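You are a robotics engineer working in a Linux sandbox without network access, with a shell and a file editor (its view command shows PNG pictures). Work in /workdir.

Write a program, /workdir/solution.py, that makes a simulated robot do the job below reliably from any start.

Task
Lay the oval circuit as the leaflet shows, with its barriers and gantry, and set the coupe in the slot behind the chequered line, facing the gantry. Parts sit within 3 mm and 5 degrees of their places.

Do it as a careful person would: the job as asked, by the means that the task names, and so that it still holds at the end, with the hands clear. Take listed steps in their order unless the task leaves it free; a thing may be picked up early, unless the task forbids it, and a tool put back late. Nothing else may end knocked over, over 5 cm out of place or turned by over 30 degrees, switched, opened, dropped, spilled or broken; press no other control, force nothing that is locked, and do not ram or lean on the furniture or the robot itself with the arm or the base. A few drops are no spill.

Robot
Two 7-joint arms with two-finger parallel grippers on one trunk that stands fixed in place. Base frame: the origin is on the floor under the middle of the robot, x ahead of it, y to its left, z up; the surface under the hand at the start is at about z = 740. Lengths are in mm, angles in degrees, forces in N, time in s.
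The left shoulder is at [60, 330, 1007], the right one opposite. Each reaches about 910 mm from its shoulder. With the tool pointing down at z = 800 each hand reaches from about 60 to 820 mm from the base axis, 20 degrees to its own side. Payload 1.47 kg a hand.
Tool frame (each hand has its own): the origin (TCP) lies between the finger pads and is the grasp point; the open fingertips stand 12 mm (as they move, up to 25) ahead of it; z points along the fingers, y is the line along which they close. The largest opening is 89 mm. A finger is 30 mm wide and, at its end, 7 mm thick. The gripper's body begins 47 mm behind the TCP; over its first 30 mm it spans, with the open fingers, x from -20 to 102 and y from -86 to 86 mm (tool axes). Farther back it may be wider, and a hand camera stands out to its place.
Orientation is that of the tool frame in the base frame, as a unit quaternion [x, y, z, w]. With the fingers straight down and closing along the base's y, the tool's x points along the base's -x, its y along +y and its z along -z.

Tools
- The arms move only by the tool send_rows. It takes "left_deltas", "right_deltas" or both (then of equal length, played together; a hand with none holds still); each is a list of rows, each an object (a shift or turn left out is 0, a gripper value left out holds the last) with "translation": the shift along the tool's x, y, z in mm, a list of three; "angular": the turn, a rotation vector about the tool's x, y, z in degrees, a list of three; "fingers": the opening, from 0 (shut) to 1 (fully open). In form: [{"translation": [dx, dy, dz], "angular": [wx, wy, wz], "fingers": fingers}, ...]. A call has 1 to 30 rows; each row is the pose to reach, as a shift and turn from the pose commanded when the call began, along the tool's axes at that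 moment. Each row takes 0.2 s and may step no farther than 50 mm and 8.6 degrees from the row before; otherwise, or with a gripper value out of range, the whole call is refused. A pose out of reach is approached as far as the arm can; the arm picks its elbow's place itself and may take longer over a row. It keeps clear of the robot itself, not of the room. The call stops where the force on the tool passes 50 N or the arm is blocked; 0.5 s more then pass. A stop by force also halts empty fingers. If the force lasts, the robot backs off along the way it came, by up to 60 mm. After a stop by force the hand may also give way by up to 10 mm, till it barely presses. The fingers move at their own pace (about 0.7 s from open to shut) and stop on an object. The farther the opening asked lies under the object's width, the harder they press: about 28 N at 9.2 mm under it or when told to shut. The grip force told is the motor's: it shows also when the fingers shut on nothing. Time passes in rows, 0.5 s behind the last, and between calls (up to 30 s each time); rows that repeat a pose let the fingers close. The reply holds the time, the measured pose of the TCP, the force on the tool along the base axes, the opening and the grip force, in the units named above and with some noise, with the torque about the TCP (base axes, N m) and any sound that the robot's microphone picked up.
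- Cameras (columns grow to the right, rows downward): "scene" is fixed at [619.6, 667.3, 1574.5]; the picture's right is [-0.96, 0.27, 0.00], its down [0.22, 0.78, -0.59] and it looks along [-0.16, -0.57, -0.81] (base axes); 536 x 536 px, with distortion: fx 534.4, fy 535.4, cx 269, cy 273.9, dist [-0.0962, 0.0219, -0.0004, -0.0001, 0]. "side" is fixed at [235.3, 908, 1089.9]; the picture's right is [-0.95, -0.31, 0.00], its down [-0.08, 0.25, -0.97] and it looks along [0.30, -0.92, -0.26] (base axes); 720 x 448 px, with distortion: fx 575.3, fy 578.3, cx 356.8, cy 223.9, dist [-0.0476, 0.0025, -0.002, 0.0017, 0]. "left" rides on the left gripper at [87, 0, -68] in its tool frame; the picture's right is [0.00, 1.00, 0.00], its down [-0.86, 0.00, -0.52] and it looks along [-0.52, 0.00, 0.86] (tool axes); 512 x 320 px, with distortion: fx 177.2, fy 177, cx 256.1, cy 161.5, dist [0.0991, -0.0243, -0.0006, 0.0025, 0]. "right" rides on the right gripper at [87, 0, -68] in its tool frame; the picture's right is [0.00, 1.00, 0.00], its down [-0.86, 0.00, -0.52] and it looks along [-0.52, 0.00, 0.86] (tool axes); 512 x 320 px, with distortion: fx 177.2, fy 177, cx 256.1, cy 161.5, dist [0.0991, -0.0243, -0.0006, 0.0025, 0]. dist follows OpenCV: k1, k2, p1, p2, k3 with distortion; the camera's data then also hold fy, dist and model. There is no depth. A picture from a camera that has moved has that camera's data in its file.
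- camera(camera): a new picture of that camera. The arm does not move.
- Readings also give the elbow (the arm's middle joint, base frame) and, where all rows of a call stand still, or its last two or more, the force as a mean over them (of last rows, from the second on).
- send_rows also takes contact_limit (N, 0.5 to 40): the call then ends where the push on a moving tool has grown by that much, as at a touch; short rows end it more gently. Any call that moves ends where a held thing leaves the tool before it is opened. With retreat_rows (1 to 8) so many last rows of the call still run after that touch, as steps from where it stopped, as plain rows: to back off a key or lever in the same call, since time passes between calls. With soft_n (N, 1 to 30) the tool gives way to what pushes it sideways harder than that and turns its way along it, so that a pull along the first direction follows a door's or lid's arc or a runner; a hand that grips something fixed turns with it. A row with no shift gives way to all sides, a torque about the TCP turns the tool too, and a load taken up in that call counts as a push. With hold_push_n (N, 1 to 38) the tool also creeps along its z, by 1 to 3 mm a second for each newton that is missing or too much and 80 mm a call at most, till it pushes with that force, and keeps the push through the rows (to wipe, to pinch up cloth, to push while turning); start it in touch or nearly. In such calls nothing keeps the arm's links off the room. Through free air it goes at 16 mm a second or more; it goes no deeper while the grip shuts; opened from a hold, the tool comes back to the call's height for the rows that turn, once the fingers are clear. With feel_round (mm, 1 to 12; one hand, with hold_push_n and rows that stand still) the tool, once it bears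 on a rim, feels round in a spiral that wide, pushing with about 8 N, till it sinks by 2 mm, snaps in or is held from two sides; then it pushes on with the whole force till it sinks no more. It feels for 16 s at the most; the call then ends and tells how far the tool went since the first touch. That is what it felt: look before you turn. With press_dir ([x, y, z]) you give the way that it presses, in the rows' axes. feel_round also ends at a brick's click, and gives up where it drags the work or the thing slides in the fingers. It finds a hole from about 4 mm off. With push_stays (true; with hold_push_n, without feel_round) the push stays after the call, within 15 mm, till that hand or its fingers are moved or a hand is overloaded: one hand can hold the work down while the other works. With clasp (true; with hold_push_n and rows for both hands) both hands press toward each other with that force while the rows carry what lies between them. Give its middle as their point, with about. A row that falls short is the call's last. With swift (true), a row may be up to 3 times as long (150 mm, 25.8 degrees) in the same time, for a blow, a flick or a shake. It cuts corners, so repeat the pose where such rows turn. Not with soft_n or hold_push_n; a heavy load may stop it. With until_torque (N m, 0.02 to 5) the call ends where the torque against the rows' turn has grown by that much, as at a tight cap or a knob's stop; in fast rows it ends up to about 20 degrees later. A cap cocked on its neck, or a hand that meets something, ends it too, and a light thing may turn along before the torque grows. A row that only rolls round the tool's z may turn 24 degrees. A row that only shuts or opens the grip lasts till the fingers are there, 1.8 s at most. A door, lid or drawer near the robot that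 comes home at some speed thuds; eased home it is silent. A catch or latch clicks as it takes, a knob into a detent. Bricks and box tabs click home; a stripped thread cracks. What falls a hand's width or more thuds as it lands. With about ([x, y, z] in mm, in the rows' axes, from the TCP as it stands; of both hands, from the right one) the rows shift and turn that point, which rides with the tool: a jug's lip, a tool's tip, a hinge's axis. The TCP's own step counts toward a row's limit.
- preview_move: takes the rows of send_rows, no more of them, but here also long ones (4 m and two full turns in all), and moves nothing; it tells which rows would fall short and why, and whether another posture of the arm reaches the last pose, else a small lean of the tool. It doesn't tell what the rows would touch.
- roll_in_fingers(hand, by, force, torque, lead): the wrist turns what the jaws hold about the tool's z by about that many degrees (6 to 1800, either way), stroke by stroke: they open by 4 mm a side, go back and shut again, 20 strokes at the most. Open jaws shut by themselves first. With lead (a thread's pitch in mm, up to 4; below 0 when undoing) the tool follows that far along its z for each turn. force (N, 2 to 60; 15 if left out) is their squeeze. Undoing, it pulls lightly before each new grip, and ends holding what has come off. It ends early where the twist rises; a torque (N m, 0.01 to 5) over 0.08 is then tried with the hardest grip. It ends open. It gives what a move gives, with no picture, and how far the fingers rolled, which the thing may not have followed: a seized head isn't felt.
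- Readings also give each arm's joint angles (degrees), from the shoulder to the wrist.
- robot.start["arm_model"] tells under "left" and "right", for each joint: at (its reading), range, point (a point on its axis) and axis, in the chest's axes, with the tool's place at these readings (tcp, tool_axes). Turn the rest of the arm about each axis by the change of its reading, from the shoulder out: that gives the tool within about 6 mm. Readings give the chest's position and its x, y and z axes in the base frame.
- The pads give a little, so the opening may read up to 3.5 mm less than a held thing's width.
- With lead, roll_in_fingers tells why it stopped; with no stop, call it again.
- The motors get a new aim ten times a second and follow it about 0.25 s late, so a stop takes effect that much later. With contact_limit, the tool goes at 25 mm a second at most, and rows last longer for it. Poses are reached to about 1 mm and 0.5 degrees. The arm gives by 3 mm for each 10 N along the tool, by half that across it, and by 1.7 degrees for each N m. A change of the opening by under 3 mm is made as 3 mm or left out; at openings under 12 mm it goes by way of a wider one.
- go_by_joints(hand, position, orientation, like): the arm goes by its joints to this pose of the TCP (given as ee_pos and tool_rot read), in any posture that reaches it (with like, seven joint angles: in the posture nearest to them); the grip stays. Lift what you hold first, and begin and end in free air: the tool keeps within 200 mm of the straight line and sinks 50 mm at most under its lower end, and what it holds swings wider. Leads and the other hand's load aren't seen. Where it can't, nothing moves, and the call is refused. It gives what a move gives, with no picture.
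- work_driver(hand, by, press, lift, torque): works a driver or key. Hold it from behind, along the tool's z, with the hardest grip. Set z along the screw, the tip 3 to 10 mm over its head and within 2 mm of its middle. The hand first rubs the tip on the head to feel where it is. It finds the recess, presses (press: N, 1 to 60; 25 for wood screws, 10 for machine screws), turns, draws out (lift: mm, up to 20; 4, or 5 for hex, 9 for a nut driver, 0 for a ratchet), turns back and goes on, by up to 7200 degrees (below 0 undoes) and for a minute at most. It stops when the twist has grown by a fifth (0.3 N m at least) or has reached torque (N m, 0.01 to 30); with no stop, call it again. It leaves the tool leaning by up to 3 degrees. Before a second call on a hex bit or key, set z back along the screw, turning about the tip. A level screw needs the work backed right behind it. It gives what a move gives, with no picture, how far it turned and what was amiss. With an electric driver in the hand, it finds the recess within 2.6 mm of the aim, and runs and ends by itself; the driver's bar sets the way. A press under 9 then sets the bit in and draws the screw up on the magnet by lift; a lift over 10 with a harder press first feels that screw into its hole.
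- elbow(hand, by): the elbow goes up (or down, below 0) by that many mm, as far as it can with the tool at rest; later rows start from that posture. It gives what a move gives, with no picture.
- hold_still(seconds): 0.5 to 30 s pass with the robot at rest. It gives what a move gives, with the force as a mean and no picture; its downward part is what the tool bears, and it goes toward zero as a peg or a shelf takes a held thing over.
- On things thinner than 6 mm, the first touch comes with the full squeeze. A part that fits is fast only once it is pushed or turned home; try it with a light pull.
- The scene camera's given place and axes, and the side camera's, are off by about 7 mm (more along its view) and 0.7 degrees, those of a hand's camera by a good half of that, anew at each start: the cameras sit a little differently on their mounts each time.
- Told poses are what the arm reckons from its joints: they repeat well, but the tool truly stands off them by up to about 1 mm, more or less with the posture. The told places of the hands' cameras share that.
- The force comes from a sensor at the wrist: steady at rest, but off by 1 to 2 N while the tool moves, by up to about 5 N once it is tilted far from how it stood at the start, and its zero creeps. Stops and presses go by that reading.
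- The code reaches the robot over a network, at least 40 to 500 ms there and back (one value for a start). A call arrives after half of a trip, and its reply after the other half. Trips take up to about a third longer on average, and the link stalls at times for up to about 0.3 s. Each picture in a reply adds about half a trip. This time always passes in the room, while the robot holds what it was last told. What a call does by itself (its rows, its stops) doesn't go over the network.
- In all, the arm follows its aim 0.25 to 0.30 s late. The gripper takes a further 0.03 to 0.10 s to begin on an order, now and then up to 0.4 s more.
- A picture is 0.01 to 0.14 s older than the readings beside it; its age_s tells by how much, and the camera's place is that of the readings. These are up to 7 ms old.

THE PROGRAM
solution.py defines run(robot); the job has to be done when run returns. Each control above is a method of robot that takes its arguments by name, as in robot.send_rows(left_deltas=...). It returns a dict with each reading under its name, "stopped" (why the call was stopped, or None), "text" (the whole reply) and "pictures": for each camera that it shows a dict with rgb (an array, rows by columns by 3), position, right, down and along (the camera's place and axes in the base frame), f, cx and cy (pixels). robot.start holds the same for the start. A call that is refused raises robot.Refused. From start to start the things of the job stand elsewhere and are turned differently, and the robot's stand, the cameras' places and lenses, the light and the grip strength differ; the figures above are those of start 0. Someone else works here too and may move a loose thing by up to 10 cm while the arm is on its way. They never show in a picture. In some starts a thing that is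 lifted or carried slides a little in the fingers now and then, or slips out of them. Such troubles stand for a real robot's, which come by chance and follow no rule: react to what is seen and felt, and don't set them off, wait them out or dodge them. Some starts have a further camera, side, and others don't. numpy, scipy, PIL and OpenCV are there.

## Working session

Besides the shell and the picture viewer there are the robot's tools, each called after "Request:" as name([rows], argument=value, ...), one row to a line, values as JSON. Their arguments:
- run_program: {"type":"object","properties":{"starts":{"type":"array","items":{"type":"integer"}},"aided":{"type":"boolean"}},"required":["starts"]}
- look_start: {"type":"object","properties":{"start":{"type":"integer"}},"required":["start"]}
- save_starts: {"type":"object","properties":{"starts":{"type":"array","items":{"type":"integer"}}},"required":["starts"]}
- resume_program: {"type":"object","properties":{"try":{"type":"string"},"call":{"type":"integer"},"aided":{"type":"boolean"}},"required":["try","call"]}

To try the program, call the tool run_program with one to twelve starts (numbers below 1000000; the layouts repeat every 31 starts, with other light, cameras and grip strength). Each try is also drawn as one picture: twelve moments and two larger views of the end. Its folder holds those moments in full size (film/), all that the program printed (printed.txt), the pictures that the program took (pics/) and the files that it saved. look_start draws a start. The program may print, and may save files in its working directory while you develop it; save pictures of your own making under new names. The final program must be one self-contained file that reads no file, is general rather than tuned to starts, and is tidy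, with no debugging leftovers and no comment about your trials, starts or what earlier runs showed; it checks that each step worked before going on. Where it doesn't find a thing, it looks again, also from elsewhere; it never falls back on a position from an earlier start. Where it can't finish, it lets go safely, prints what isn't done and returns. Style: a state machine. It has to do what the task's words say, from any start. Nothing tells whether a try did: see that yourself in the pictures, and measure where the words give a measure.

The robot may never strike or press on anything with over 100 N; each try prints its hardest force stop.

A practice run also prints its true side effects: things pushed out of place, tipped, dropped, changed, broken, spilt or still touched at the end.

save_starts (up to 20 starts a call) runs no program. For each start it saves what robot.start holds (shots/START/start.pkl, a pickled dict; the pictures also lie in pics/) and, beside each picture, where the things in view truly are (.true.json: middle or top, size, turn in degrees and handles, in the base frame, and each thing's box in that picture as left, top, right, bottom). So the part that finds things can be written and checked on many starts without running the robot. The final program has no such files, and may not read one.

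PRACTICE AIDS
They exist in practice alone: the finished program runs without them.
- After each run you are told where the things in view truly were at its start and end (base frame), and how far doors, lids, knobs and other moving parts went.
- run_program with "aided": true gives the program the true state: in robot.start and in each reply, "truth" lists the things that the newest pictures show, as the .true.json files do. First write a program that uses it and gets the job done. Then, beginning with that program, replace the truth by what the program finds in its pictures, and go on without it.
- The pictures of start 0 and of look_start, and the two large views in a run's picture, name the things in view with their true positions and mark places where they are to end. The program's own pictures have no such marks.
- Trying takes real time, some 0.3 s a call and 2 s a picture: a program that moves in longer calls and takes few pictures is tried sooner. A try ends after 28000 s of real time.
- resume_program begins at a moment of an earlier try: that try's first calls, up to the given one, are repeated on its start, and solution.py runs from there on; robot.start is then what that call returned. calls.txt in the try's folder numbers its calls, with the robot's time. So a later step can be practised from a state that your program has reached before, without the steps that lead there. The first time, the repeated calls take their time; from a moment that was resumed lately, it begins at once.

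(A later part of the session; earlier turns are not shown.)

```bash
cd /workdir && cat src/a_geometry.py src/b_models.py src/c_vision.py
```

```text
import copy
import functools
import itertools
from collections import namedtuple

import cv2
import numpy as np
from scipy.ndimage import gaussian_filter1d, map_coordinates
from scipy.optimize import least_squares
from scipy.spatial import ConvexHull, cKDTree
from scipy.spatial.transform import Rotation


# ---------------------------------------------------------------- poses (4 x 4, mm and degrees)

def rigid(rotation, shift):
    pose = np.eye(4)
    pose[:3, :3], pose[:3, 3] = rotation, shift
    return pose


def frame(x=0.0, y=0.0, z=0.0, yaw=0.0, pitch=0.0, roll=0.0):
    return rigid(Rotation.from_euler("ZYX", [yaw, pitch, roll], degrees=True).as_matrix(), [x, y, z])


UPRIGHT = frame()


def inverse(pose):
    return rigid(pose[:3, :3].T, -pose[:3, :3].T @ pose[:3, 3])


def apply(pose, points):
    return np.asarray(points) @ pose[:3, :3].T + pose[:3, 3]


def nudge(step):
    """The pose made of a shift and a rotation vector."""
    return rigid(Rotation.from_rotvec(step[3:], degrees=True).as_matrix(), step[:3])


def step_between(first, second):
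    """The shift and rotation vector from one pose to another, in the first one's axes."""
    change = inverse(first) @ second
    return np.r_[change[:3, 3], Rotation.from_matrix(change[:3, :3]).as_rotvec(degrees=True)]


def gap_between(first, second):
    """Distance and angle between two poses."""
    step = step_between(first, second)
    return np.linalg.norm(step[:3]), np.linalg.norm(step[3:])


def yaw_of(pose):
    return np.degrees(np.arctan2(pose[1, 0], pose[0, 0]))


def tilt_of(pose):
    return np.degrees(np.arccos(np.clip(pose[2, 2], -1, 1)))


def wrap(angle):
    return (angle + 180) % 360 - 180


def raised(pose, by):
    return rigid(pose[:3, :3], pose[:3, 3] + [0, 0, by])


def levelled(pose, z):
    return frame(pose[0, 3], pose[1, 3], z, yaw_of(pose))


# ---------------------------------------------------------------- the set's parts
# Each part's frame lies in the middle of its underside; the fingers close along its y.

Solid = namedtuple("Solid", "points faces normals offsets caps")

DARK, SLOT, WHITE, RAIL, RED, YELLOW, ORANGE, BLACK, TEAL, LETTERING = range(10)
PALETTE = np.float32([[78, 80, 86], [25, 27, 29], [215, 212, 205], [170, 165, 155], [165, 60, 55],
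                      [175, 145, 40], [185, 92, 40], [40, 38, 36], [55, 105, 118], [160, 170, 170]])
MAT_COLOUR = np.float32([88, 150, 100])

TRACK_HEIGHT = 10.0
HALF_WIDTH = 27.9
CURVE_RADIUS = 85.0
SHORT_LENGTH = 65.0
BARRIER_RADIUS = 113.4
BARRIER_HOLE = (37.1, 11.45)
GANTRY_PEGS = (46.0, 23.5)
COUPE_PLACE = -12.8
STAND_HEIGHT = 5.0


def prism(outline, bottom, top):
    """An upright solid on a counter-clockwise outline."""
    outline = np.array(outline, float)
    count = len(outline)
    points = np.vstack([np.c_[outline, np.full(count, z)] for z in (bottom, top)])
    edges = np.roll(outline, -1, 0) - outline
    normals = np.c_[edges[:, 1], -edges[:, 0], np.zeros(count)] / np.hypot(*edges.T)[:, None]
    normals = np.vstack([normals, [0, 0, -1], [0, 0, 1]])
    faces = [[i, (i + 1) % count, (i + 1) % count + count, i + count] for i in range(count)]
    faces += [list(range(count)), list(range(count, 2 * count))]
    offsets = np.array([normal @ points[face[0]] for normal, face in zip(normals, faces)])
    return Solid(points, faces, normals, offsets, 2)


def hull(points):
    shape = ConvexHull(np.array(points, float))
    return Solid(shape.points, list(shape.simplices), shape.equations[:, :3], -shape.equations[:, 3], 0)


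def box(x, y, z):
    (x0, x1), (y0, y1) = sorted(x), sorted(y)
    return prism([(x0, y0), (x1, y0), (x1, y1), (x0, y1)], *sorted(z))


def arc(radius, first, last, count, centre):
    """Points on a circle round (0, centre); the angles count from the lowest point."""
    angles = np.radians(np.linspace(first, last, count))
    return list(zip(radius * np.sin(angles), centre - radius * np.cos(angles)))


def along_arc(radius, angle, z):
    return frame(0, radius, z, angle) @ frame(0, -radius)


def disc(x, y, radius):
    return [(x + radius * np.cos(a), y + radius * np.sin(a)) for a in np.arange(10) * np.pi / 5]


def peg(x, y):
    return prism(disc(x, y, 1.9), TRACK_HEIGHT, TRACK_HEIGHT + 7.5)


def track_solids(ends, right_edge=(), left_edge=()):
    """A piece of track; each end's frame points outward and has a dovetail tab and a socket."""
    end = [(-0.3, -HALF_WIDTH), (-0.3, 13.5), (-7.6, 11.3), (-7.6, 23.7), (-0.3, 21.5), (-0.3, HALF_WIDTH)]
    tab = [(0, -21, 0), (0, -14, 0), (7, -23, 0), (7, -12, 0), (0, -21, 7), (0, -14, 7), (7, -23, 7), (7, -12, 7),
           (0, -19.5, 9.8), (0, -15.5, 9.8), (5, -20.5, 9.8), (5, -14.5, 9.8)]
    front, back = (list(apply(pose, np.c_[end, np.zeros(len(end))])[:, :2]) for pose in ends)
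    outline = front + list(left_edge) + back + list(right_edge)
    return [prism(outline, 0, TRACK_HEIGHT)] + [hull(apply(pose, tab)) for pose in ends]


def paint_track(across, z, normal):
    paint = np.full(len(z), DARK, np.uint8)
    top = (normal[:, 2] > 0.99) & (abs(z - TRACK_HEIGHT) < 0.1)
    across = abs(across)
    paint[top & (across < 1.55)] = SLOT
    paint[top & (abs(across - 7.4) < 0.47)] = RAIL
    paint[top & (abs(across - 26.3) < 0.82)] = WHITE
    paint[abs(normal[:, 2]) < 0.1] = BLACK
    return paint, top


def paint_short(x, y, z, normal):
    return paint_track(y, z, normal)[0]


def paint_curve(x, y, z, normal):
    radius = np.hypot(x, CURVE_RADIUS - y)
    paint, top = paint_track(radius - CURVE_RADIUS, z, normal)
    block = np.rint(np.degrees(np.arctan2(x, CURVE_RADIUS - y)) / 6.8)
    kerb = top & (radius > 59.5) & (radius < 65) & (abs(block) < 5)
    paint[kerb] = np.where(block[kerb] % 2, WHITE, RED)
    return paint


def paint_terminal(x, y, z, normal):
    paint, top = paint_track(y, z, normal)
    chequer = top & (abs(x - 29) < 4) & (abs(abs(y) - 16.8) < 8)
    light = (((abs(y) - 8.8) // 4 + (y > 0) + (x > 29)) % 2) == 0
    paint[chequer] = np.where(light[chequer], WHITE, SLOT)
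    paint[top & (((abs(x + 20) < 13.2) & (abs(y + 17.7) < 2.9)) | ((abs(x - 0.8) < 4.8) & (abs(y + 18) < 1.9)))] = LETTERING
    paint[(y > HALF_WIDTH - 0.2) & (abs(x + 10) < 40.2)] = TEAL
    lid = (normal[:, 2] > 0.99) & (z > 20)
    paint[lid & (abs(x + 11) < 24.7) & (abs(y - 50.2) < 2.3) & (abs(x + 9.3) > 1.5)] = LETTERING
    for socket, colour in ((-34.3, RED), (12, BLACK)):
        paint[lid & (abs(np.hypot(x - socket, y - 37) - 3.1) < 1.3)] = colour
    return paint


def paint_barrier(x, y, z, normal):
    paint = np.full(len(z), WHITE, np.uint8)
    wall = (abs(np.hypot(x, BARRIER_RADIUS - y) - BARRIER_RADIUS) < 1.4) & (abs(normal[:, 1]) > 0.8)
    paint[wall & (abs(abs(z - 9.1) - 3) < 1.5)] = RED
    paint[(abs(normal[:, 2]) > 0.9) & (np.hypot(abs(x) - BARRIER_HOLE[0], y - BARRIER_HOLE[1]) < 2.3)] = BLACK
    return paint


def paint_gantry(x, y, z, normal):
    paint = np.full(len(z), YELLOW, np.uint8)
    panel = (abs(normal[:, 0]) > 0.9) & (abs(y) < 19) & (abs(z - 47.9) < 4.9)
    paint[panel] = BLACK
    paint[(abs(x) > 5.95) & (z > 41)] = RED
    paint[(normal[:, 2] < -0.9) & (np.hypot(x, abs(y) - GANTRY_PEGS[1]) < 2.3)] = BLACK
    return paint


def paint_coupe(x, y, z, normal):
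    paint = np.full(len(z), ORANGE, np.uint8)
    y, upper = abs(y), normal[:, 2] > 0.5
    paint[upper & (abs(y - 2.05) < 1.3) & (x < 34.3)] = BLACK
    paint[upper & (y < 7.7) & ((abs(x + 19.05) < 3.75) | (abs(x - 0.5) < 3))] = BLACK
    paint[upper & (y < 3.3) & (abs(x + 8) < 3.4)] = WHITE
    paint[upper & (y < 1.4) & (abs(x + 8) < 2.1)] = DARK
    paint[(y > 8) & (y < 10.2) & (abs(x + 11) < 10) & (abs(z - 15.3) < 1.5) & ~upper] = BLACK
    wheel = np.minimum(np.hypot(x + 20.3, z - 5.7) / 5.7, np.hypot(x - 18.7, z - 5.2) / 5.2)
    paint[(y > 11) & (wheel < 1.03)] = BLACK
    paint[(y > 14) & (wheel < 0.6)] = DARK
    paint[(normal[:, 2] < -0.9) & (y < 9) & (abs(x - 0.5) < 27.5)] = BLACK
    return paint


def mirrored(points):
    return [(x, side * y, z) for x, y, z in points for side in (1, -1)]


def coupe_solids():
    sections = [(-35, 11.5, 4, 10.8), (-31, 13.5, 3.3, 12.6), (-21, 16.3, 3, 14), (13, 16.3, 3, 13.3),
                (25, 15, 3, 12.1), (31, 12.5, 3.3, 10.2), (35, 7.5, 4, 7.6)]
    body = [point for x, half, low, high in sections
            for point in ((x, half - 1, low), (x, half, low + 1.5), (x, half, high - 2.5), (x, half - 2.8, high))]
    cabin = [(-31, 9, 12.6), (-22.8, 8.2, 15.6), (-15.3, 8.2, 18.4), (-9, 8.2, 19.6), (-2.5, 8.2, 18.9),
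             (3.5, 9.5, 13.3), (-15, 10.3, 13), (-2, 10.3, 13)]
    wheels = [hull([(x, side * y, z) for x, z in disc(axle, radius, radius) for y in (11.5, 16.3)])
              for axle, radius in ((-20.3, 5.7), (18.7, 5.2)) for side in (1, -1)]
    return [hull(mirrored(body)), hull(mirrored(cabin))] + wheels


def barrier_solids():
    wall = (arc(BARRIER_RADIUS + 1.2, -24, 24, 17, BARRIER_RADIUS) + arc(BARRIER_RADIUS - 1.2, 24, -24, 17, BARRIER_RADIUS))
    x, y = BARRIER_HOLE
    return [prism(wall, 0, 16)] + [box((side * x - 4.5, side * x + 4.5), (y - 4.6, y + 4.6), (0, 14)) for side in (1, -1)]


def gantry_solids():
    solids = [box((-5.85, 5.85), (-28.25, 28.25), (40.7, 55.9))]
    solids += [hull([(x, y, z) for y, z in disc(lamp, 47.9, 2.6) for x in (-6.4, 6.4)]) for lamp in (-13.5, -4.5, 4.5, 13.5)]
    for y in (GANTRY_PEGS[1], -GANTRY_PEGS[1]):
        solids += [box((-3.8, 3.8), (y - 3.4, y + 3.4), (9.8, 40.7)), box((-9.7, 9.7), (y - 4.4, y + 4.4), (0, 9.8))]
    return solids


def surface_points(solid, spacing=2.5):
    """Points along a solid's edges and, for a prism, over its top."""
    points = []
    for face in solid.faces:
        for first, second in zip(solid.points[face], np.roll(solid.points[face], 1, 0)):
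            points.append(np.linspace(first, second, int(np.linalg.norm(second - first) / spacing) + 2))
    if solid.caps:
        top = solid.points[solid.faces[-1]]
        outline = np.float32(top[:, :2])
        points += [[(x, y, top[0, 2])] for x in np.arange(*np.sort(top[:, 0])[[0, -1]], 2 * spacing)
                   for y in np.arange(*np.sort(top[:, 1])[[0, -1]], 2 * spacing) if cv2.pointPolygonTest(outline, (x, y), False) > 0]
    points = np.vstack(points)
    return points[np.unique(np.rint(points / spacing * 1.5), axis=0, return_index=True)[1]]


class Model:
    """A part's shape and paint."""

    def __init__(self, name, solids, paint, ends=()):
        self.name, self.solids, self.paint, self.ends = name, solids, paint, ends
        self.corners = np.vstack([solid.points for solid in solids])
        self.normals = np.vstack([solid.normals for solid in solids]).astype(np.float32)
        self.cloud = np.vstack([surface_points(solid) for solid in solids])
        self.middle = (self.corners.min(0) + self.corners.max(0)) / 2

    def resting(self, **turn):
        """The pose in which the part, turned this way, touches level ground."""
        return raised(frame(**turn), -apply(frame(**turn), self.corners)[:, 2].min())


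def straight_ends(length):
    return frame(length / 2), frame(-length / 2, yaw=180)


CURVE_ENDS = tuple(frame(0, CURVE_RADIUS, yaw=45 * side) @ frame(0, -CURVE_RADIUS, yaw=90 - 90 * side) for side in (1, -1))
CURVE = Model("curve", track_solids(CURVE_ENDS, arc(CURVE_RADIUS + HALF_WIDTH, -45, 45, 25, CURVE_RADIUS)[1:-1],
                                    arc(CURVE_RADIUS - HALF_WIDTH, 45, -45, 19, CURVE_RADIUS)[1:-1])
              + [peg(*point) for point in arc(108.5, -20, 20, 2, CURVE_RADIUS)], paint_curve, CURVE_ENDS)
SHORT = Model("short straight", track_solids(straight_ends(SHORT_LENGTH)), paint_short, straight_ends(SHORT_LENGTH))
TERMINAL = Model("terminal track", track_solids(straight_ends(2 * SHORT_LENGTH)) + [box((-49.3, 29.3), (HALF_WIDTH, 61.3), (0, 23.7))]
                 + [peg(GANTRY_PEGS[0], side * GANTRY_PEGS[1]) for side in (1, -1)], paint_terminal, straight_ends(2 * SHORT_LENGTH))
BARRIER = Model("barrier", barrier_solids(), paint_barrier)
GANTRY = Model("gantry", gantry_solids(), paint_gantry)
COUPE = Model("coupe", coupe_solids(), paint_coupe)


# ---------------------------------------------------------------- pictures

def blur(image, sigma):
    return cv2.GaussianBlur(image, (0, 0), sigma, borderType=cv2.BORDER_REPLICATE).reshape(image.shape)


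def project(lens, points):
    """Pixels of points given in the camera's axes; lens is (fx, fy, cx, cy)."""
    return points[..., :2] / np.maximum(points[..., 2:], 1e-3) * lens[:2] + lens[2:]


def fill(image, pixels, value):
    cv2.fillPoly(image, [np.rint(np.clip(pixels, -3e4, 3e4) * 16).astype(np.int32)], value, shift=4)


class View:
    """A picture freed of distortion, and the pose of its camera."""

    def __init__(self, picture):
        self.lens = np.array([picture["f"], picture.get("fy", picture["f"]), picture["cx"], picture["cy"]], float)
        fx, fy, cx, cy = self.lens
        matrix = np.array([[fx, 0, cx], [0, fy, cy], [0, 0, 1]])
        height, width = picture["rgb"].shape[:2]
        u, v = cv2.initUndistortRectifyMap(matrix, np.array(picture.get("dist", [0] * 5), float), None, matrix,
                                           (width, height), cv2.CV_32F)
        self.image = cv2.remap(np.float32(picture["rgb"]), u, v, cv2.INTER_CUBIC, borderMode=cv2.BORDER_REPLICATE)
        self.usable = (u > 1) & (u < width - 2) & (v > 1) & (v < height - 2)
        axes = Rotation.from_matrix(np.array([picture["right"], picture["down"], picture["along"]]).T)
        self.told = rigid(axes.as_matrix(), picture["position"])
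        self.pose = self.told

    def pixels(self, points):
        return project(self.lens, apply(inverse(self.pose), points))

    def without(self, parts, margin=1):
        """This view with the pixels that show the given parts marked as unusable."""
        mask = np.zeros(self.usable.shape, np.uint8)
        for part in parts:
            for solid in part.model.solids:
                points = apply(inverse(self.pose) @ part.pose, solid.points)
                if points[:, 2].min() > 5:
                    pixels = project(self.lens, points)
                    for face in solid.faces:
                        fill(mask, pixels[face], 1)
        view = copy.copy(self)
        view.usable = self.usable & (cv2.dilate(mask, np.ones((2 * margin + 1,) * 2, np.uint8)) == 0)
        return view


def render(model, pose, lens, shape):
    """Rows, columns, covered shares, points (in the part's axes) and normals of the pixels that show a part."""
    nearness, faces, first = np.zeros(shape, np.float32), np.zeros(shape, np.int32), 0
    for solid in model.solids:
        points = apply(pose, solid.points)
        pixels = project(lens, points)
        low = np.maximum(np.floor(pixels.min(0)), 0).astype(int)
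        high = np.minimum(np.ceil(pixels.max(0)) + 1, shape[::-1]).astype(int)
        if (high > low).all():
            normals = solid.normals @ pose[:3, :3].T
            offsets = solid.offsets + normals @ pose[:3, 3]
            sides = len(offsets) - solid.caps
            reach = np.linalg.norm(points, axis=1)
            order = sorted(np.flatnonzero(offsets < -0.5), key=lambda i: (i >= sides, -reach[solid.faces[i]].mean()))
            index = np.zeros((high - low)[::-1], np.int32)
            for i in order:
                fill(index, pixels[solid.faces[i]] - low, int(i) + 1)
            rows, cols = np.nonzero(index)
            index = index[rows, cols] - 1
            rows, cols = rows + low[1], cols + low[0]
            plane = (normals / np.minimum(offsets, -0.5)[:, None])[index]
            near = plane[:, 0] * (cols - lens[2]) / lens[0] + plane[:, 1] * (rows - lens[3]) / lens[1] + plane[:, 2]
            near = np.clip(near, 1 / points[:, 2].max(), 1 / points[:, 2].min())
            front = near > nearness[rows, cols]
            nearness[rows[front], cols[front]] = near[front]
            faces[rows[front], cols[front]] = index[front] + first
        first += len(solid.offsets)
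    rows, cols = np.nonzero(nearness)
    inner = cv2.erode(np.uint8(nearness > 0), cv2.getStructuringElement(cv2.MORPH_CROSS, (3, 3)))
    rays = np.c_[(cols - lens[2]) / lens[0], (rows - lens[3]) / lens[1], np.ones(len(rows))]
    points = apply(inverse(pose), rays / nearness[rows, cols][:, None])
    return rows, cols, 0.5 + 0.5 * inner[rows, cols], points, model.normals[faces[rows, cols]]


Comparison = namedtuple("Comparison", "hessian gradient match seen")


def compare(model, pose, view, softness, show=None):
    """Draws a part into a view; tells how well that matches and which move of the part would match better."""
    pose = inverse(view.pose) @ pose
    corners = apply(pose, model.corners)
    if corners[:, 2].min() < 15:
        return None
    pixels, margin = project(view.lens, corners), 6 + 3 * softness
    low = np.maximum(pixels.min(0) - margin, 0).astype(int)
    high = np.minimum(pixels.max(0) + margin + 1, view.usable.shape[::-1]).astype(int)
    if (high - low < 12).any():
        return None
    window = slice(low[1], high[1]), slice(low[0], high[0])
    image, usable = view.image[window], view.usable[window]
    height, width = usable.shape
    fine = 2 if softness else 3 if height * width > 12000 else 5
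    lens = np.r_[view.lens[:2] * fine, (view.lens[2:] - low + 0.5) * fine - 0.5]
    rows, cols, share, points, normals = render(model, pose, lens, (height * fine, width * fine))
    cells = rows // fine * width + cols // fine

    def layer(weights):
        return np.bincount(cells, weights * share, height * width).reshape(height, width).astype(np.float32) / fine ** 2

    cover = layer(1)
    seen = float(cover[usable].sum())
    if seen < 25:
        return None
    paint = model.paint(*points.T, normals)
    paints = np.unique(paint)
    brightness = PALETTE.mean(1)[paint] / 100
    shades = list(normals.T) + [normals[:, 2] * (points[:, 2] / model.corners[:, 2].max() - 1)]
    layers = np.dstack([layer(paint == p) for p in paints] + [layer(brightness * shade) for shade in shades])
    sharpness = np.hypot(0.6, softness)
    layers, alpha = blur(layers, sharpness), blur(cover, sharpness)[..., None]

    outside = np.float32(usable & (blur(cover, 1 + 0.7 * softness) < 0.04))[..., None]
    spread = 2 + softness
    ground = ((blur(image * outside, spread) + 0.01 * blur(image * outside, 3 * spread) + 1e-5 * MAT_COLOUR)
              / (blur(outside, spread) + 0.01 * blur(outside, 3 * spread) + 1e-5))
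    mask = np.float32(usable)[..., None]
    if softness:
        image = blur(image * mask, softness) / (blur(mask, softness) + 1e-6)
    used = usable & (blur(cover, 1.2 + softness) > 0.03)
    mask = np.float32(used)[..., None]
    norm = blur(mask, 3 + 2 * softness)[used] + 1e-6

    def detail(stack):
        return stack[used] - 0.9 * blur(stack * mask, 3 + 2 * softness)[used] / norm

    usual = np.vstack([PALETTE[paints], np.zeros((4, 3))])
    design, wanted = detail(layers), detail(image - (1 - alpha) * ground)
    weights = np.ones(len(design))
    stiffness = (0.3 + 3 * softness) * np.eye(len(usual))
    for _ in range(3):
        weighted = design.T * weights
        colours = np.linalg.solve(weighted @ design + stiffness, weighted @ wanted + stiffness @ usual)
        error = wanted - design @ colours
        size = np.linalg.norm(error, axis=1)
        noise = max(np.median(size), 4.0)
        weights = 1 / (1 + (size / (3.5 * noise)) ** 2)

    drawn = layers @ np.float32(colours)
    slope = [np.gradient(drawn, axis=axis) - ground * np.gradient(alpha, axis=axis) for axis in (1, 0)]
    place = blur(np.dstack([layer(c) for c in points.T] + [cover]), sharpness + 0.6)
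    place = place[..., :3] / (place[..., 3:] + 1e-9)
    x, y, z = np.moveaxis(np.float32(apply(pose, place)), 2, 0)[..., None]
    along = [slope[0] * view.lens[0] / z, slope[1] * view.lens[1] / z]
    shift = np.float32(np.stack(along + [-(along[0] * x + along[1] * y) / z], -1) @ pose[:3, :3])
    turn = np.cross(place[:, :, None], shift) * np.float32(np.pi / 180)
    jacobian = -detail(np.concatenate([shift, turn], -1).reshape(height, width, 18)).reshape(-1, 6)
    weighted = jacobian.T * np.repeat(weights, 3) / (3 * noise) ** 2

    actual = detail(image - ground)
    match = 1 - (error ** 2).sum() / ((actual ** 2).sum() + 1e-6)
    if show is not None: show.append((image, drawn + (1 - alpha) * ground, used, error, dict(zip(paints, colours))))  # dev
    return Comparison(weighted @ jacobian, weighted @ error.ravel(), match, seen)


Fit = namedtuple("Fit", "pose match seen")
FLAT = np.array([20, 20, 0.01, 0.01, 0.01, 30])
FREE = np.array([20, 20, 6, 10, 10, 30])


def fit(model, pose, views, freedom, stages=(2, 1, 0), axes=UPRIGHT):
    """Moves a part from an expected pose till its drawing matches the views.

    freedom tells how far off that pose may be, along and about the axes of a frame in which the part has the pose axes.
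    """
    stiffness = np.kron(np.eye(2), axes[:3, :3]) / freedom[:, None]
    expected, prior = pose, stiffness.T @ stiffness
    for softness in stages:
        for _ in range(6):
            results = [r for r in (compare(model, pose, view, softness) for view in views) if r]
            if not results:
                return Fit(pose, 0.0, 0.0)
            step = np.linalg.solve(prior + sum(r.hessian for r in results),
                                   sum(r.gradient for r in results) - prior @ step_between(expected, pose))
            step /= max(1.0, abs(step).max() / 4)
            pose = pose @ nudge(step)
            if abs(step).max() < 0.03 + 0.2 * softness:
                break
    seen = sum(r.seen for r in results)
    return Fit(pose, sum(r.match * r.seen for r in results) / seen, seen)
```

```bash
cd /workdir && cat src/d_mat.py src/e_finding.py
```

```text
# ---------------------------------------------------------------- the work mat
# All places are given in the mat's frame: origin in the middle of its top, y along its length.

NOMINAL_MAT = frame(560, 0, 746)
MAT_HALF = np.array([165.0, 430.0])
MAT_THICKNESS = 6.0
GRID = 50
TABLE_EDGE = -195.0
LEAFLET_FOOT, LEAFLET_WIDTH, LEAFLET_SLOPE = 172.0, 420.0, np.radians(57)


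def greenness(image):
    return (image[..., 1] - np.maximum(image[..., 0], image[..., 2])) / (image[..., 1] + 20)


def balance(view):
    """Takes the camera's brightness and colour cast out of a view, going by the mat."""
    smooth = blur(view.image, 1.5)
    mat = view.usable & (greenness(smooth) > 0.12)
    if mat.sum() > 500:
        view.image *= MAT_COLOUR / np.median(smooth[mat], 0)


def top_down(views, maps, xs, ys, heights):
    """The views' mean, on a level raster, of the least that their maps show at these heights; 0 where none sees it."""
    layers = [np.stack(np.broadcast_arrays(xs[:, None], ys[None, :], float(z)), -1) for z in heights]
    total, weight = 0.0, 1e-3
    for view, values in zip(views, maps):
        rays = layers[0] - view.pose[:3, 3]
        pixels = [np.float32(view.pixels(points)) for points in layers]
        steep = (rays[..., 2] ** 2 / (rays ** 2).sum(-1)) ** 2
        share = steep * cv2.remap(np.float32(view.usable), pixels[0], None, cv2.INTER_NEAREST)
        total = total + share * np.min([cv2.remap(values, at, None, cv2.INTER_LINEAR) for at in pixels], 0)
        weight = weight + share
    return np.float32(total / weight)


def find_mat(views, near, reach, turns):
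    """The pose, within reach of the given one, at which the mat's outline covers most green; None if unseen."""
    maps = [np.clip((greenness(blur(view.image, 1.0)) - 0.08) * 20, -0.6, 1) for view in views]
    cell, best = 3.0, (0.08, None)
    xs, ys = (np.arange(-half - reach, half + reach + 1, cell) for half in MAT_HALF)
    size = tuple(np.rint(2 * MAT_HALF[::-1] / cell).astype(int))
    poses = [view.pose for view in views]
    for turn in turns:
        guess = near @ frame(yaw=turn)
        for view, pose in zip(views, poses):
            view.pose = inverse(guess) @ pose
        green = top_down(views, maps, xs, ys, [0])
        score = cv2.matchTemplate(green, np.ones(size[::-1], np.float32), cv2.TM_CCORR) / np.prod(size)
        i, j = np.unravel_index(score.argmax(), score.shape)
        if score[i, j] > best[0]:
            best = score[i, j], guess @ frame(i * cell - reach - cell / 2, j * cell - reach - cell / 2)
    for view, pose in zip(views, poses):
        view.pose = pose
    return best[1]


def find_leaflet(views):
    """The least and greatest y that the leaflet behind the mat may reach; a wide range if it is unseen."""
    images = [blur(view.image, 1.5) + 4 for view in views]
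    maps = [np.clip((0.10 - (image[..., 0] - image[..., 2]) / image.sum(2)) / 0.03, -1, 1) for image in images]
    ys, count = np.arange(-420, 421, 4.0), int(LEAFLET_WIDTH / 4)
    paper = np.mean([top_down(views, maps, np.array([LEAFLET_FOOT + 33 + z / np.tan(LEAFLET_SLOPE)]), ys, [z])[0]
                     for z in range(15, 50, 5)], 0)
    score = np.convolve(paper, np.ones(count) / count, "same")
    likely = ys[score > score.max() - 0.02] if score.max() > 0.5 else np.array([-100, 100])
    return likely.min() - LEAFLET_WIDTH / 2 - 10, likely.max() + LEAFLET_WIDTH / 2 + 10


def grid_samples():
    """Points on the mat's printed grid, away from its crossings, and the lines' directions there."""
    last = MAT_HALF // GRID * GRID
    points, directions = [], []
    for axis in (0, 1):
        for line in np.arange(-last[axis], last[axis] + 1, GRID):
            for along in np.arange(2.5 - last[1 - axis], last[1 - axis], 5):
                if abs((along + GRID / 2) % GRID - GRID / 2) > 4:
                    points.append((along, line, 0) if axis else (line, along, 0))
                    directions.append((1, 0, 0) if axis else (0, 1, 0))
    return np.array(points), np.array(directions)


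GRID_POINTS, GRID_DIRECTIONS = grid_samples()


def trace_grid(view, light, bare, reach):
    """Grid points in view, the pixels where their lines truly run, and the directions across the lines."""
    pixels = view.pixels(GRID_POINTS)
    along = view.pixels(GRID_POINTS + GRID_DIRECTIONS) - pixels
    scale = np.linalg.norm(along, axis=1)
    cols, rows = np.clip(pixels, 0, np.array(bare.shape[::-1]) - 1).astype(int).T
    chosen = bare[rows, cols] & (scale > 0.2) & (np.linalg.norm(GRID_POINTS - view.pose[:3, 3], axis=1) < 400)
    pixels, along = pixels[chosen], along[chosen]
    across = along[:, ::-1] * [-1, 1] / scale[chosen, None]
    offsets = np.arange(-reach - 4, reach + 4.01, 0.25)
    probes = (pixels[:, None, None] + offsets[:, None, None] * across[:, None, None]
              + np.arange(-2, 3)[:, None] * along[:, None, None])
    profile = map_coordinates(light, [probes[..., 1], probes[..., 0]], order=1, mode="nearest").mean(2)
    ridge, offsets = -gaussian_filter1d(profile, 4.5, axis=1, order=2)[:, 16:-16], offsets[16:-16]
    peak = ridge.argmax(1)
    inside = (peak > 0) & (peak < len(offsets) - 1)
    peak = np.clip(peak, 1, len(offsets) - 2)
    before, top, after = (ridge[np.arange(len(peak)), peak + k] for k in (-1, 0, 1))
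    offset = offsets[peak] + 0.125 * (before - after) / np.minimum(before - 2 * top + after, -1e-9)
    good = inside & (top > 0.3 * np.median(top)) if len(top) else inside
    return GRID_POINTS[chosen][good], (pixels + offset[:, None] * across)[good], across[good]


def locate_camera(view, doubt, reaches):
    """Corrects a view's pose by the grid; tells how far off (mm) a point near the fingers may then be."""
    bare = np.uint8(view.usable & (greenness(blur(view.image, 1.5)) > 0.12))
    bare = cv2.erode(bare, np.ones((7, 7), np.uint8), borderValue=0) > 0
    light = np.log(np.maximum(view.image.mean(2), 0) + 5)
    expected, prior = view.pose, np.diag(1 / np.repeat(doubt, 3) ** 2)
    for reach in reaches:
        points, pixels, across = trace_grid(view, light, bare, reach)
        if len(points) < 30:
            view.pose = expected
            return np.inf
        for _ in range(6):
            local = apply(inverse(view.pose), points)
            error = ((pixels - project(view.lens, local)) * across).sum(1)
            pull = across * view.lens[:2] / local[:, 2:]
            pull = np.c_[pull, -(pull * local[:, :2]).sum(1) / local[:, 2]]
            jacobian = -np.c_[pull, np.radians(np.cross(local, pull))]
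            noise = max(1.48 * np.median(abs(error)), 0.08)
            weighted = jacobian.T / (1 + (error / (2 * noise)) ** 2) / (2 * noise) ** 2
            certainty = weighted @ jacobian + prior
            step = np.linalg.solve(certainty, weighted @ error - prior @ step_between(expected, view.pose))
            view.pose = view.pose @ nudge(step)
    if noise > 0.45:
        view.pose = expected
        return np.inf
    lever = np.c_[np.eye(3), np.radians(np.cross(np.eye(3), [0, 35, 110])).T]
    return np.sqrt(np.trace(lever @ np.linalg.solve(certainty, lever.T)))



# ---------------------------------------------------------------- finding the parts

class Rest:
    """A way in which a part lies on level ground, and two heights at which its colour then shows."""

    def __init__(self, pose, *heights):
        self.pose, self.heights = pose, np.array(heights)


HOLLOW_UP, ARCHED = Rest(BARRIER.resting(roll=90), 3, 8), Rest(BARRIER.resting(roll=-90), 9, 14)
FACE_DOWN, ON_ONE_LEG = Rest(GANTRY.resting(pitch=94.7), 4, 10), Rest(GANTRY.resting(roll=90), 49, 54)
ON_ROOF = Rest(COUPE.resting(pitch=165.4), 9, 14)

Looks = namedtuple("Looks", "hue share good rests")
LOOKS = {
    TERMINAL: Looks("grey", 0.4, 0.5, [Rest(UPRIGHT, 2, 9)]),
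    CURVE: Looks("grey", 0.4, 0.6, [Rest(UPRIGHT, 2, 9)]),
    SHORT: Looks("grey", 0.4, 0.6, [Rest(UPRIGHT, 2, 9)]),
    COUPE: Looks("orange", 0.2, 0.45, [Rest(UPRIGHT, 9, 14), ON_ROOF]),
    GANTRY: Looks("yellow", 0.35, 0.6, [Rest(UPRIGHT, 44, 54), FACE_DOWN, ON_ONE_LEG]),
    BARRIER: Looks("pale", 0.6, 0.62, [Rest(UPRIGHT, 2, 14), ARCHED, HOLLOW_UP]),
}
SEARCH_CELL = 2.0
SEARCH_X, SEARCH_Y = np.arange(TABLE_EDGE, 280, SEARCH_CELL), np.arange(-580, 580, SEARCH_CELL)
LEVELS = [-MAT_THICKNESS, 0.0, TRACK_HEIGHT]


class Part:
    """One of the set's parts, where it was last seen, and the place on the circuit that it has taken."""

    def __init__(self, model, pose):
        self.model, self.pose, self.place = model, pose, None

    @property
    def cloud(self):
        return apply(self.pose, self.model.cloud)

    @property
    def middle(self):
        return apply(self.pose, self.model.middle)

    @property
    def rest(self):
        return max(LOOKS[self.model].rests, key=lambda rest: rest.pose[2, :3] @ self.pose[2, :3])

    @property
    def toppled(self):
        return self.rest.pose is not UPRIGHT


def hue_map(view, hue):
    """How well each pixel's colour suits a kind of part, from 0 to 1, with narrow marks filled in."""
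    image = np.maximum(blur(view.image, 0.7), 0) + 4
    red, green, blue = np.moveaxis(image / image.sum(2, keepdims=True), 2, 0)
    light, yellowness = image.mean(2), (green - blue) / np.maximum(red - blue, 0.05)

    def ramp(value, zero, one):
        return np.clip((value - zero) / (one - zero), 0, 1)

    neutral = ramp(red - blue, 0.11, 0.06)
    suits = {"grey": ramp(green - (red + blue) / 2, 0.10, 0.05) * neutral * ramp(light, 150, 110),
             "pale": ramp(green - red, 0.10, 0.05) * np.max([neutral, ramp(light, 110, 85), ramp(yellowness, 0.3, 0.15)], 0),
             "yellow": ramp(green - blue, 0.12, 0.17) * ramp(red - green, -0.01, 0.02) * ramp(yellowness, 0.5, 0.62),
             "orange": ramp(red - blue, 0.22, 0.30) * ramp(yellowness, 0.55, 0.43)}[hue]
    size = 11 if hue == "yellow" else 5
    return cv2.morphologyEx(suits, cv2.MORPH_CLOSE, cv2.getStructuringElement(cv2.MORPH_ELLIPSE, (size, size)))


def stencil(model, pose, height):
    """Weights on a level raster round a part's origin: above 0 on what reaches this height, below 0 beside it."""
    half = int(np.linalg.norm(model.corners, axis=1).max() / SEARCH_CELL) + 6
    mask = np.zeros((4 * (2 * half + 1),) * 2, np.uint8)
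    for solid in model.solids:
        points = apply(pose, solid.points)
        if points[:, 2].max() > height:
            for face in solid.faces:
                fill(mask, (points[face][:, 1::-1] / SEARCH_CELL + half + 0.5) * 4 - 0.5, 1)
    away = cv2.distanceTransform(1 - mask, cv2.DIST_L2, 3) * SEARCH_CELL / 4
    inside, beside = (cv2.resize(np.float32(area), None, fx=0.25, fy=0.25, interpolation=cv2.INTER_AREA)
                      for area in (away < 0.6, (away > 4) & (away < 10)))
    return inside / inside.sum() - 1.2 * beside / beside.sum()


def candidates(model, rest, heights, views, maps, area):
    """Poses in an area at which the views' colours suggest a part that rests in this way, the likeliest first."""
    plan = top_down(views, maps, SEARCH_X, SEARCH_Y, heights)
    breadth = int((np.ptp(model.corners, axis=0)[:2].min() + 14) / SEARCH_CELL) | 1
    plan = cv2.morphologyEx(plan, cv2.MORPH_TOPHAT, np.ones((breadth, breadth), np.uint8))
    poses = [frame(yaw=yaw) @ rest for yaw in np.arange(0, 360, 7.5)]
    scores = np.array([cv2.filter2D(plan, -1, stencil(model, pose, heights[0]), borderType=cv2.BORDER_CONSTANT) for pose in poses])
    best, quarter, found = scores.max(0), len(poses) // 4, []
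    for i, j in np.argwhere((best > 0.15) & area & (best == cv2.dilate(best, np.ones((9, 9))))):
        turns = scores[:, i, j]
        first = turns.argmax()
        second = (first + quarter + np.roll(turns, -first - quarter)[:2 * quarter + 1].argmax()) % len(poses)
        found += [(turns[k], frame(SEARCH_X[i], SEARCH_Y[j]) @ poses[k]) for k in (first, second) if turns[k] > 0.7 * turns[first]]
    return [pose for _, pose in sorted(found, key=lambda entry: -entry[0])]


def share_in_view(part, view, values=None):
    """The share of a part that a view shows, each point weighted by a map of the view if one is given."""
    limit = np.array(view.usable.shape[::-1]) - 1
    cols, rows = pixels = np.rint(np.clip(view.pixels(part.cloud[::7]), 0, limit)).astype(int).T
    shown = view.usable[rows, cols] & (pixels.T % limit > 0).all(1)
    return np.mean(shown if values is None else shown * values[rows, cols])


def neighbours(part, others):
    return [other for other in others if np.linalg.norm(other.middle - part.middle) < 170]


def overlap(part, others):
    """The share of a part that lies inside other parts."""
    clouds = [other.cloud for other in neighbours(part, others)]
    return np.mean(cKDTree(np.vstack(clouds)).query(part.cloud[::3])[0] < 3.5) if clouds else 0.0


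def supports(part, others):
    """The other parts that a part lies on."""
    return [other for other in neighbours(part, others) if other.middle[2] < part.middle[2] - 2
            and np.mean(cKDTree(other.cloud[:, :2]).query(part.cloud[::5, :2])[0] < 4) > 0.15]


def clear_views(part, views, others, count=2):
    """The views that show a part largest and most fully, without the other parts save those that it lies on."""
    def best(views, count):
        scores = [share_in_view(part, view) ** 2 / np.linalg.norm(part.middle - view.pose[:3, 3]) for view in views]
        return [views[i] for i in np.argsort(scores)[::-1][:count] if scores[i] > max(0.45 * max(scores), 3e-4)]

    below = supports(part, others)
    return best([view.without(other for other in others if other not in below) for view in best(views, count + 1)], count)


def measure(part, views, others, stages=(2, 1, 0)):
    """Fits a part near its pose, as lying flat on the table, the mat or the track unless the views tell otherwise."""
    model, rest, views = part.model, part.rest.pose, clear_views(part, views, others)
    footing = part.pose @ inverse(rest)
    level = min(LEVELS + [STAND_HEIGHT] * (model is COUPE), key=lambda level: abs(level - footing[2, 3]))
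    flat = fit(model, levelled(footing, level) @ rest, views, FLAT, stages, rest)
    if 0.35 < flat.match < 0.8:
        shifts = ([along_arc(CURVE_RADIUS, angle, 0) for angle in (-14, -7, 7, 14)] if model is CURVE
                  else [frame(10), frame(-10), frame(0, 10), frame(0, -10)])
        retries = [fit(model, flat.pose @ inverse(rest) @ shift @ rest, views, FLAT, axes=rest) for shift in shifts]
        flat = max([flat] + retries, key=lambda result: result.match)
    askew = tilt_of(footing) > 2 or abs(footing[2, 3] - level) > 2
    free = fit(model, part.pose if askew else flat.pose, views, FREE, (1, 0) if flat.match > 0.8 else (2, 1, 0), rest)
    margin = 0.05 if len(views) < 2 or supports(part, others) else 0.02
    return flat if flat.match > free.match - margin else free


def plausible(part, views, others):
    """Whether a part is well in view, has its colour, and lies on the table, the mat, the stand or another part."""
    lowest, inside, views = part.cloud[:, 2].min(), overlap(part, others), clear_views(part, views, others)
    rests = -MAT_THICKNESS - 3 < lowest < 3 + STAND_HEIGHT * (part.model is COUPE) or (lowest > 0 and inside > 0)
    shown = max([share_in_view(part, view) for view in views], default=0)
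    coloured = max([share_in_view(part, view, hue_map(view, LOOKS[part.model].hue)) for view in views], default=0)
    if DEBUG: print('       coloured %.2f shown %.2f lowest %.1f inside %.2f' % (coloured, shown, lowest, inside))  # dev
    return rests and inside < (0.5 if supports(part, others) else 0.3) and shown > 0.6 and coloured > LOOKS[part.model].share * shown


def guesses(model, count, views, known, area):
    """Parts that the views' colours suggest: first beside the known parts, then on top of them."""
    hue, _, _, rests = LOOKS[model]
    maps = [hue_map(view, hue) for view in views]
    beside = [values * view.without(known).usable for view, values in zip(views, maps)]
    for rest in rests:
        for pose in candidates(model, rest.pose, rest.heights, views, beside, area)[:6 + 3 * count]:
            if overlap(Part(model, pose), known) < 0.45:
                yield Part(model, pose)
    for rest in rests if known else []:
        poses = candidates(model, raised(rest.pose, TRACK_HEIGHT), rest.heights + TRACK_HEIGHT, views, maps, area)
        yield from itertools.islice((Part(model, pose) for pose in poses if supports(Part(model, pose), known)), 6)


def search(model, count, views, known, area, hints=(), disproved=()):
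    """Up to so many parts of one kind that the views show, apart from the known ones; hints are poses to try too."""
    good, found, sure = LOOKS[model].good, [], []
    for guess in itertools.chain(guesses(model, count, views, known, area), (Part(model, pose) for pose in hints)):
        if overlap(guess, sure) > 0.45:
            continue
        result = measure(guess, views, known, (3, 2, 1, 0))
        part = Part(model, result.pose)
        refuted = sum(other.model is model and overlap(part, [other]) > 0.8 for other in disproved) > 1
        if DEBUG: print('    ', model.name, six(guess.pose), six(result.pose), round(result.match, 2), round(result.seen), round(overlap(part, known + sure), 2), plausible(part, views, known + sure))  # dev
        if result.match > good and not refuted and plausible(part, views, known + sure):
            found.append((result.match, part))
            sure += [part] if result.match > good + 0.15 else []
            if len(sure) == count:
                return sure
    chosen = []
    for _, part in sorted(found, key=lambda entry: -entry[0]):
        if overlap(part, chosen) < 0.3:
            chosen.append(part)
    return chosen[:count]
```

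```bash
cd /workdir && cat src/f_arm.py
```

```text
# ---------------------------------------------------------------- the arms

FULL_OPENING = 89.0
DOWN = frame(pitch=180)


def fingertip(opening):
    """How far the fingertips stand ahead of the TCP: the fingers swing forward as they shut."""
    return 12 + np.sqrt(55 ** 2 - (opening / 2 - 9) ** 2) - np.sqrt(55 ** 2 - (FULL_OPENING / 2 - 9) ** 2)


def hide_fingers(view, mount, opening, margin):
    """Marks the hand's own fingers in its camera's view as unusable."""
    inner, tip = opening / 2, fingertip(opening)
    pad = [(x, y, z) for x in (-15, 15) for y in (inner, inner + 7) for z in (tip, tip - 42)]
    bracket = [(x, y, z) for x in (-9, 9) for y in (inner + 5, inner + 13.5) for z in (tip - 6, tip - 42)]
    link = [(x, y, z) for x in (-18, 18) for y, z in ((inner + 2, tip - 40), (inner + 17, tip - 38), (inner + 42, tip - 62),
                                                       (inner + 42, -75), (0, -75))]
    body = [(x, y, -47) for x in (-20, 40) for y in (0, 60)]
    mask = np.zeros(view.usable.shape, np.uint8)
    for points, side in itertools.product((pad, bracket, link, body), (1, -1)):
        pixels = project(view.lens, apply(inverse(mount), np.array(points) * [1, side, 1]))
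        fill(mask, cv2.convexHull(np.float32(pixels))[:, 0], 1)
    view.usable &= cv2.dilate(mask, np.ones((2 * margin + 1,) * 2, np.uint8)) == 0


class Linkage:
    """One arm's kinematics, in the base frame."""

    def __init__(self, start, name):
        model = start["arm_model"][name]
        chest = rigid(np.array(start["chest axes"]).T, start["chest position"])
        self.zero, self.limits = np.array(model["at"]), np.array(model["range"])
        self.points = apply(chest, model["point"])
        axes = np.array(model["axis"]) @ chest[:3, :3].T
        self.axes = axes / np.linalg.norm(axes, axis=1)[:, None]
        self.tool = chest @ rigid(Rotation.from_matrix(np.array(model["tool_axes"]).T).as_matrix(), model["tcp"])

    def forward(self, joints):
        """The tool's pose, and a point on and the direction of each joint's axis."""
        turns = Rotation.from_rotvec(self.axes * (joints - self.zero)[:, None], degrees=True).as_matrix()
        rotation, shift, points, axes = np.eye(3), np.zeros(3), [], []
        for turn, point, axis in zip(turns, self.points, self.axes):
            points.append(rotation @ point + shift)
            axes.append(rotation @ axis)
            rotation = rotation @ turn
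            shift = points[-1] - rotation @ point
        return rigid(rotation, shift) @ self.tool, np.array(points), np.array(axes)

    def solve(self, pose, joints, moving=slice(None), steps=12):
        """Joint angles near the given ones that reach a pose, or None."""
        joints = np.array(joints, float)
        for _ in range(steps):
            tool, points, axes = self.forward(joints)
            error = np.r_[(pose[:3, 3] - tool[:3, 3]) / 300, Rotation.from_matrix(pose[:3, :3] @ tool[:3, :3].T).as_rotvec()]
            if abs(error).max() < 2e-3:
                return joints
            jacobian = np.vstack([np.cross(axes, tool[:3, 3] - points).T / 300, axes.T])[:, moving]
            step = jacobian.T @ np.linalg.solve(jacobian @ jacobian.T + 1e-3 * np.eye(6), error)
            joints[moving] += np.degrees(step) * min(1, 0.5 / abs(step).max())
        return None

    def upright(self, pose):
        """The posture for a pose with the elbow straight up, or None."""
        out = pose[:2, 3] - self.points[0, :2]
        joints = np.array([np.degrees(np.arctan2(out[1], out[0])) * self.axes[0, 2], 25, 0, 105, 0, 50, 0])
        tool, _, axes = self.forward(joints)
        joints[6] = wrap(yaw_of(pose) - yaw_of(tool)) * np.sign(axes[6, 2])
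        joints = self.solve(pose, joints, [0, 1, 3, 4, 5, 6], 25)
        if joints is not None:
            joints[6] = wrap(joints[6])
        return joints

    def slack(self, joints):
        """The degrees left before the nearest joint limit."""
        return min((joints - self.limits[:, 0]).min(), (self.limits[:, 1] - joints).min())


class Slipped(Exception):
    """The part in an arm's fingers has left them."""


def rows_between(start, end, pace):
    step = step_between(start, end)
    count = int(max(np.linalg.norm(step[:3]) / pace, np.linalg.norm(step[3:]) / 7)) + 1
    return [start @ nudge(step * (i + 1) / count) for i in range(count)]


class Arm:
    """Moves one arm and takes its camera's pictures. Its poses are in the mat's frame."""

    def __init__(self, robot, name):
        self.robot, self.name = robot, name
        self.side = 1 if name == "left" else -1
        self.linkage = Linkage(robot.start, name)
        self.note(robot.start)
        self.aim = self.told
        self.told_mount = inverse(self.told) @ View(robot.start["pictures"][name]).told
        self.mount = self.told_mount
        self.mat = NOMINAL_MAT
        self.drift = np.zeros(6)
        self.calibrated = False
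        self.empty_opening = None
        self.rows = []

    def note(self, reply):
        name = self.name
        self.told = rigid(Rotation.from_quat(reply[name + "_tool_rot"]).as_matrix(), reply[name + "_ee_pos"])
        self.joints = np.array(reply[name + "_joint angles"])
        self.opening, self.force = reply[name + "_opening"], np.array(reply[name + "_force"])
        self.stopped = reply.get("stopped")

    def on_mat(self, pose):
        pose = inverse(self.mat) @ pose
        return rigid(nudge(self.drift)[:3, :3] @ pose[:3, :3], pose[:3, 3] + self.drift[:3])

    def in_base(self, pose):
        return self.mat @ rigid(nudge(-self.drift)[:3, :3] @ pose[:3, :3], pose[:3, 3] - self.drift[:3])

    @property
    def pose(self):
        return self.on_mat(self.told)

    @property
    def loaded(self):
        return self.empty_opening is not None

    def keep_aim(self, aim):
        """Keeps track of the commanded pose, from which rows count; the arm stands near it unless it was halted."""
        miss = step_between(aim, self.told)
        usual = np.repeat([0.7, 0.3], 3)
        halted = self.stopped or (abs(miss) > 3 * usual).any()
        self.aim = self.told if halted else aim @ nudge(miss - np.clip(miss, -usual, usual))

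    def send(self, poses, opening=None, **options):
        """Plays one row for each pose."""
        aims, rows = [self.in_base(pose) for pose in poses], []
        for aim in aims:
            step = step_between(self.aim, aim)
            rows.append({"translation": step[:3].tolist(), "angular": step[3:].tolist()})
            if opening is not None:
                rows[-1]["fingers"] = float(np.clip(opening / FULL_OPENING, 0, 1))
        self.note(self.robot.send_rows(**{self.name + "_deltas": rows}, **options))
        self.keep_aim(aims[-1])
        if self.loaded and self.opening < self.empty_opening + 1.5:
            self.empty_opening = None
            raise Slipped

    def move(self, *poses, pace=30.0, **options):
        """Goes straight from pose to pose; tells whether it got to the last."""
        legs = zip((self.on_mat(self.aim),) + poses, poses)
        return self.follow([row for start, end in legs for row in rows_between(start, end, pace)], **options)

    def follow(self, path, **options):
        """Goes through poses that lie one row apart; tells whether it got to the last."""
        self.rows = [self.pose] + path
        for first in range(0, len(path), 26):
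            part = path[first:first + 26]
            self.send(part, **options)
            distance, angle = gap_between(self.pose, part[-1])
            if self.stopped or distance > 5 or angle > 2:
                return False
        return True

    def lower(self, by, **options):
        return self.move(raised(self.on_mat(self.aim), -by), **options)

    def settle(self, pose, point=(0, 0, 0), **options):
        """Goes to a pose, and steps sideways till a point of the tool is as near to its place as the arm's steps allow."""
        self.move(pose, **options)
        for _ in range(2):
            miss = (apply(pose, point) - apply(self.pose, point))[:2]
            if self.stopped or np.linalg.norm(miss) < 0.6:
                break
            self.move(frame(*miss * 0.75) @ self.on_mat(self.aim), **options)

    def grip(self, width):
        """Shuts the fingers hard on a part; tells whether they stopped at about its width."""
        asked = max(width - 12, 0)
        self.send([self.on_mat(self.aim)], asked)
        if max(width - 5, 2) < self.opening < width + 3:
            self.empty_opening = asked
        return self.loaded

    def open(self, opening):
        self.empty_opening = None
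        self.send([self.on_mat(self.aim)], opening)

    def last_stretch(self):
        """Poses, a little apart, that the hand went through just before it came to rest."""
        here = self.pose
        now = int(np.argmin([sum(gap_between(here, row)) for row in self.rows]))
        return [here] + rows_between(here, self.rows[max(now - 2, 0)], 8)

    def travel(self, pose):
        """Goes by the joints to a pose in free air, elbow up; tells whether it got there."""
        target = self.in_base(pose)
        joints = self.linkage.upright(target)
        if joints is None:
            return False
        try:
            self.note(self.robot.go_by_joints(hand=self.name, position=target[:3, 3].tolist(), like=joints.tolist(),
                                              orientation=Rotation.from_matrix(target[:3, :3]).as_quat().tolist()))
        except self.robot.Refused:
            return False
        self.keep_aim(target)
        return not self.stopped and gap_between(self.pose, pose)[0] < 8

    def picture(self):
        view = View(self.robot.camera(camera=self.name)["pictures"][self.name])
        hide_fingers(view, self.mount, self.opening, 2 if self.calibrated else 12)
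        balance(view)
        view.arm, view.pose = self, inverse(self.mat) @ self.told @ self.mount
        return view

    def calibration_picture(self, arms, views):
        """Takes a picture and, if the grid shows in it, calibrates with it and the earlier views; returns it in a list."""
        view = self.picture()
        shift = np.eye(4) if views else find_mat([view], np.eye(4), 45, [0])
        if shift is None:
            return []
        view.pose = inverse(shift) @ view.pose
        view.doubt = locate_camera(view, (8.0, 1.5), (14, 8, 4, 2, 1.5, 1.5))
        if view.doubt == np.inf:
            return []
        calibrate(arms, views + [view])
        return [view]

    def look(self):
        """Takes a picture, and learns from the mat's grid in it where the hand truly is."""
        view = self.picture()
        locate_camera(view, (1.0, 0.25), (4, 2, 1.5))
        reckoned, seen = inverse(self.mat) @ self.told, view.pose @ inverse(self.mount)
        turn = Rotation.from_matrix(seen[:3, :3] @ reckoned[:3, :3].T).as_rotvec(degrees=True)
        self.drift = np.r_[seen[:3, 3] - reckoned[:3, 3], turn]
        return view


def calibrate(arms, views):
    """Finds where the mat lies and how the hands' cameras truly sit, from views located on its grid."""
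    views = [view for view in views if view.doubt < 1.5]
    guess = arms[0].mat

    def unpack(values):
        fixes = {arm: nudge(values[3 + 6 * i:9 + 6 * i]) for i, arm in enumerate(arms)}
        return guess @ frame(values[0], values[1], yaw=values[2]), fixes

    def errors(values):
        mat, fixes = unpack(values)
        misses = [step_between(mat @ view.pose, view.told @ fixes[view.arm]) / np.repeat([0.7, 0.2], 3) for view in views]
        return np.concatenate(misses + [values[:3] / 50, values[3:] / np.tile(np.repeat([4, 0.5], 3), len(arms))])

    mat, fixes = unpack(least_squares(errors, np.zeros(3 + 6 * len(arms)), loss="soft_l1", f_scale=2).x)
    for arm in arms:
        arm.mat, arm.mount, arm.drift = mat, arm.told_mount @ fixes[arm], np.zeros(6)
        arm.calibrated = sum(view.arm is arm for view in views) >= 3
```

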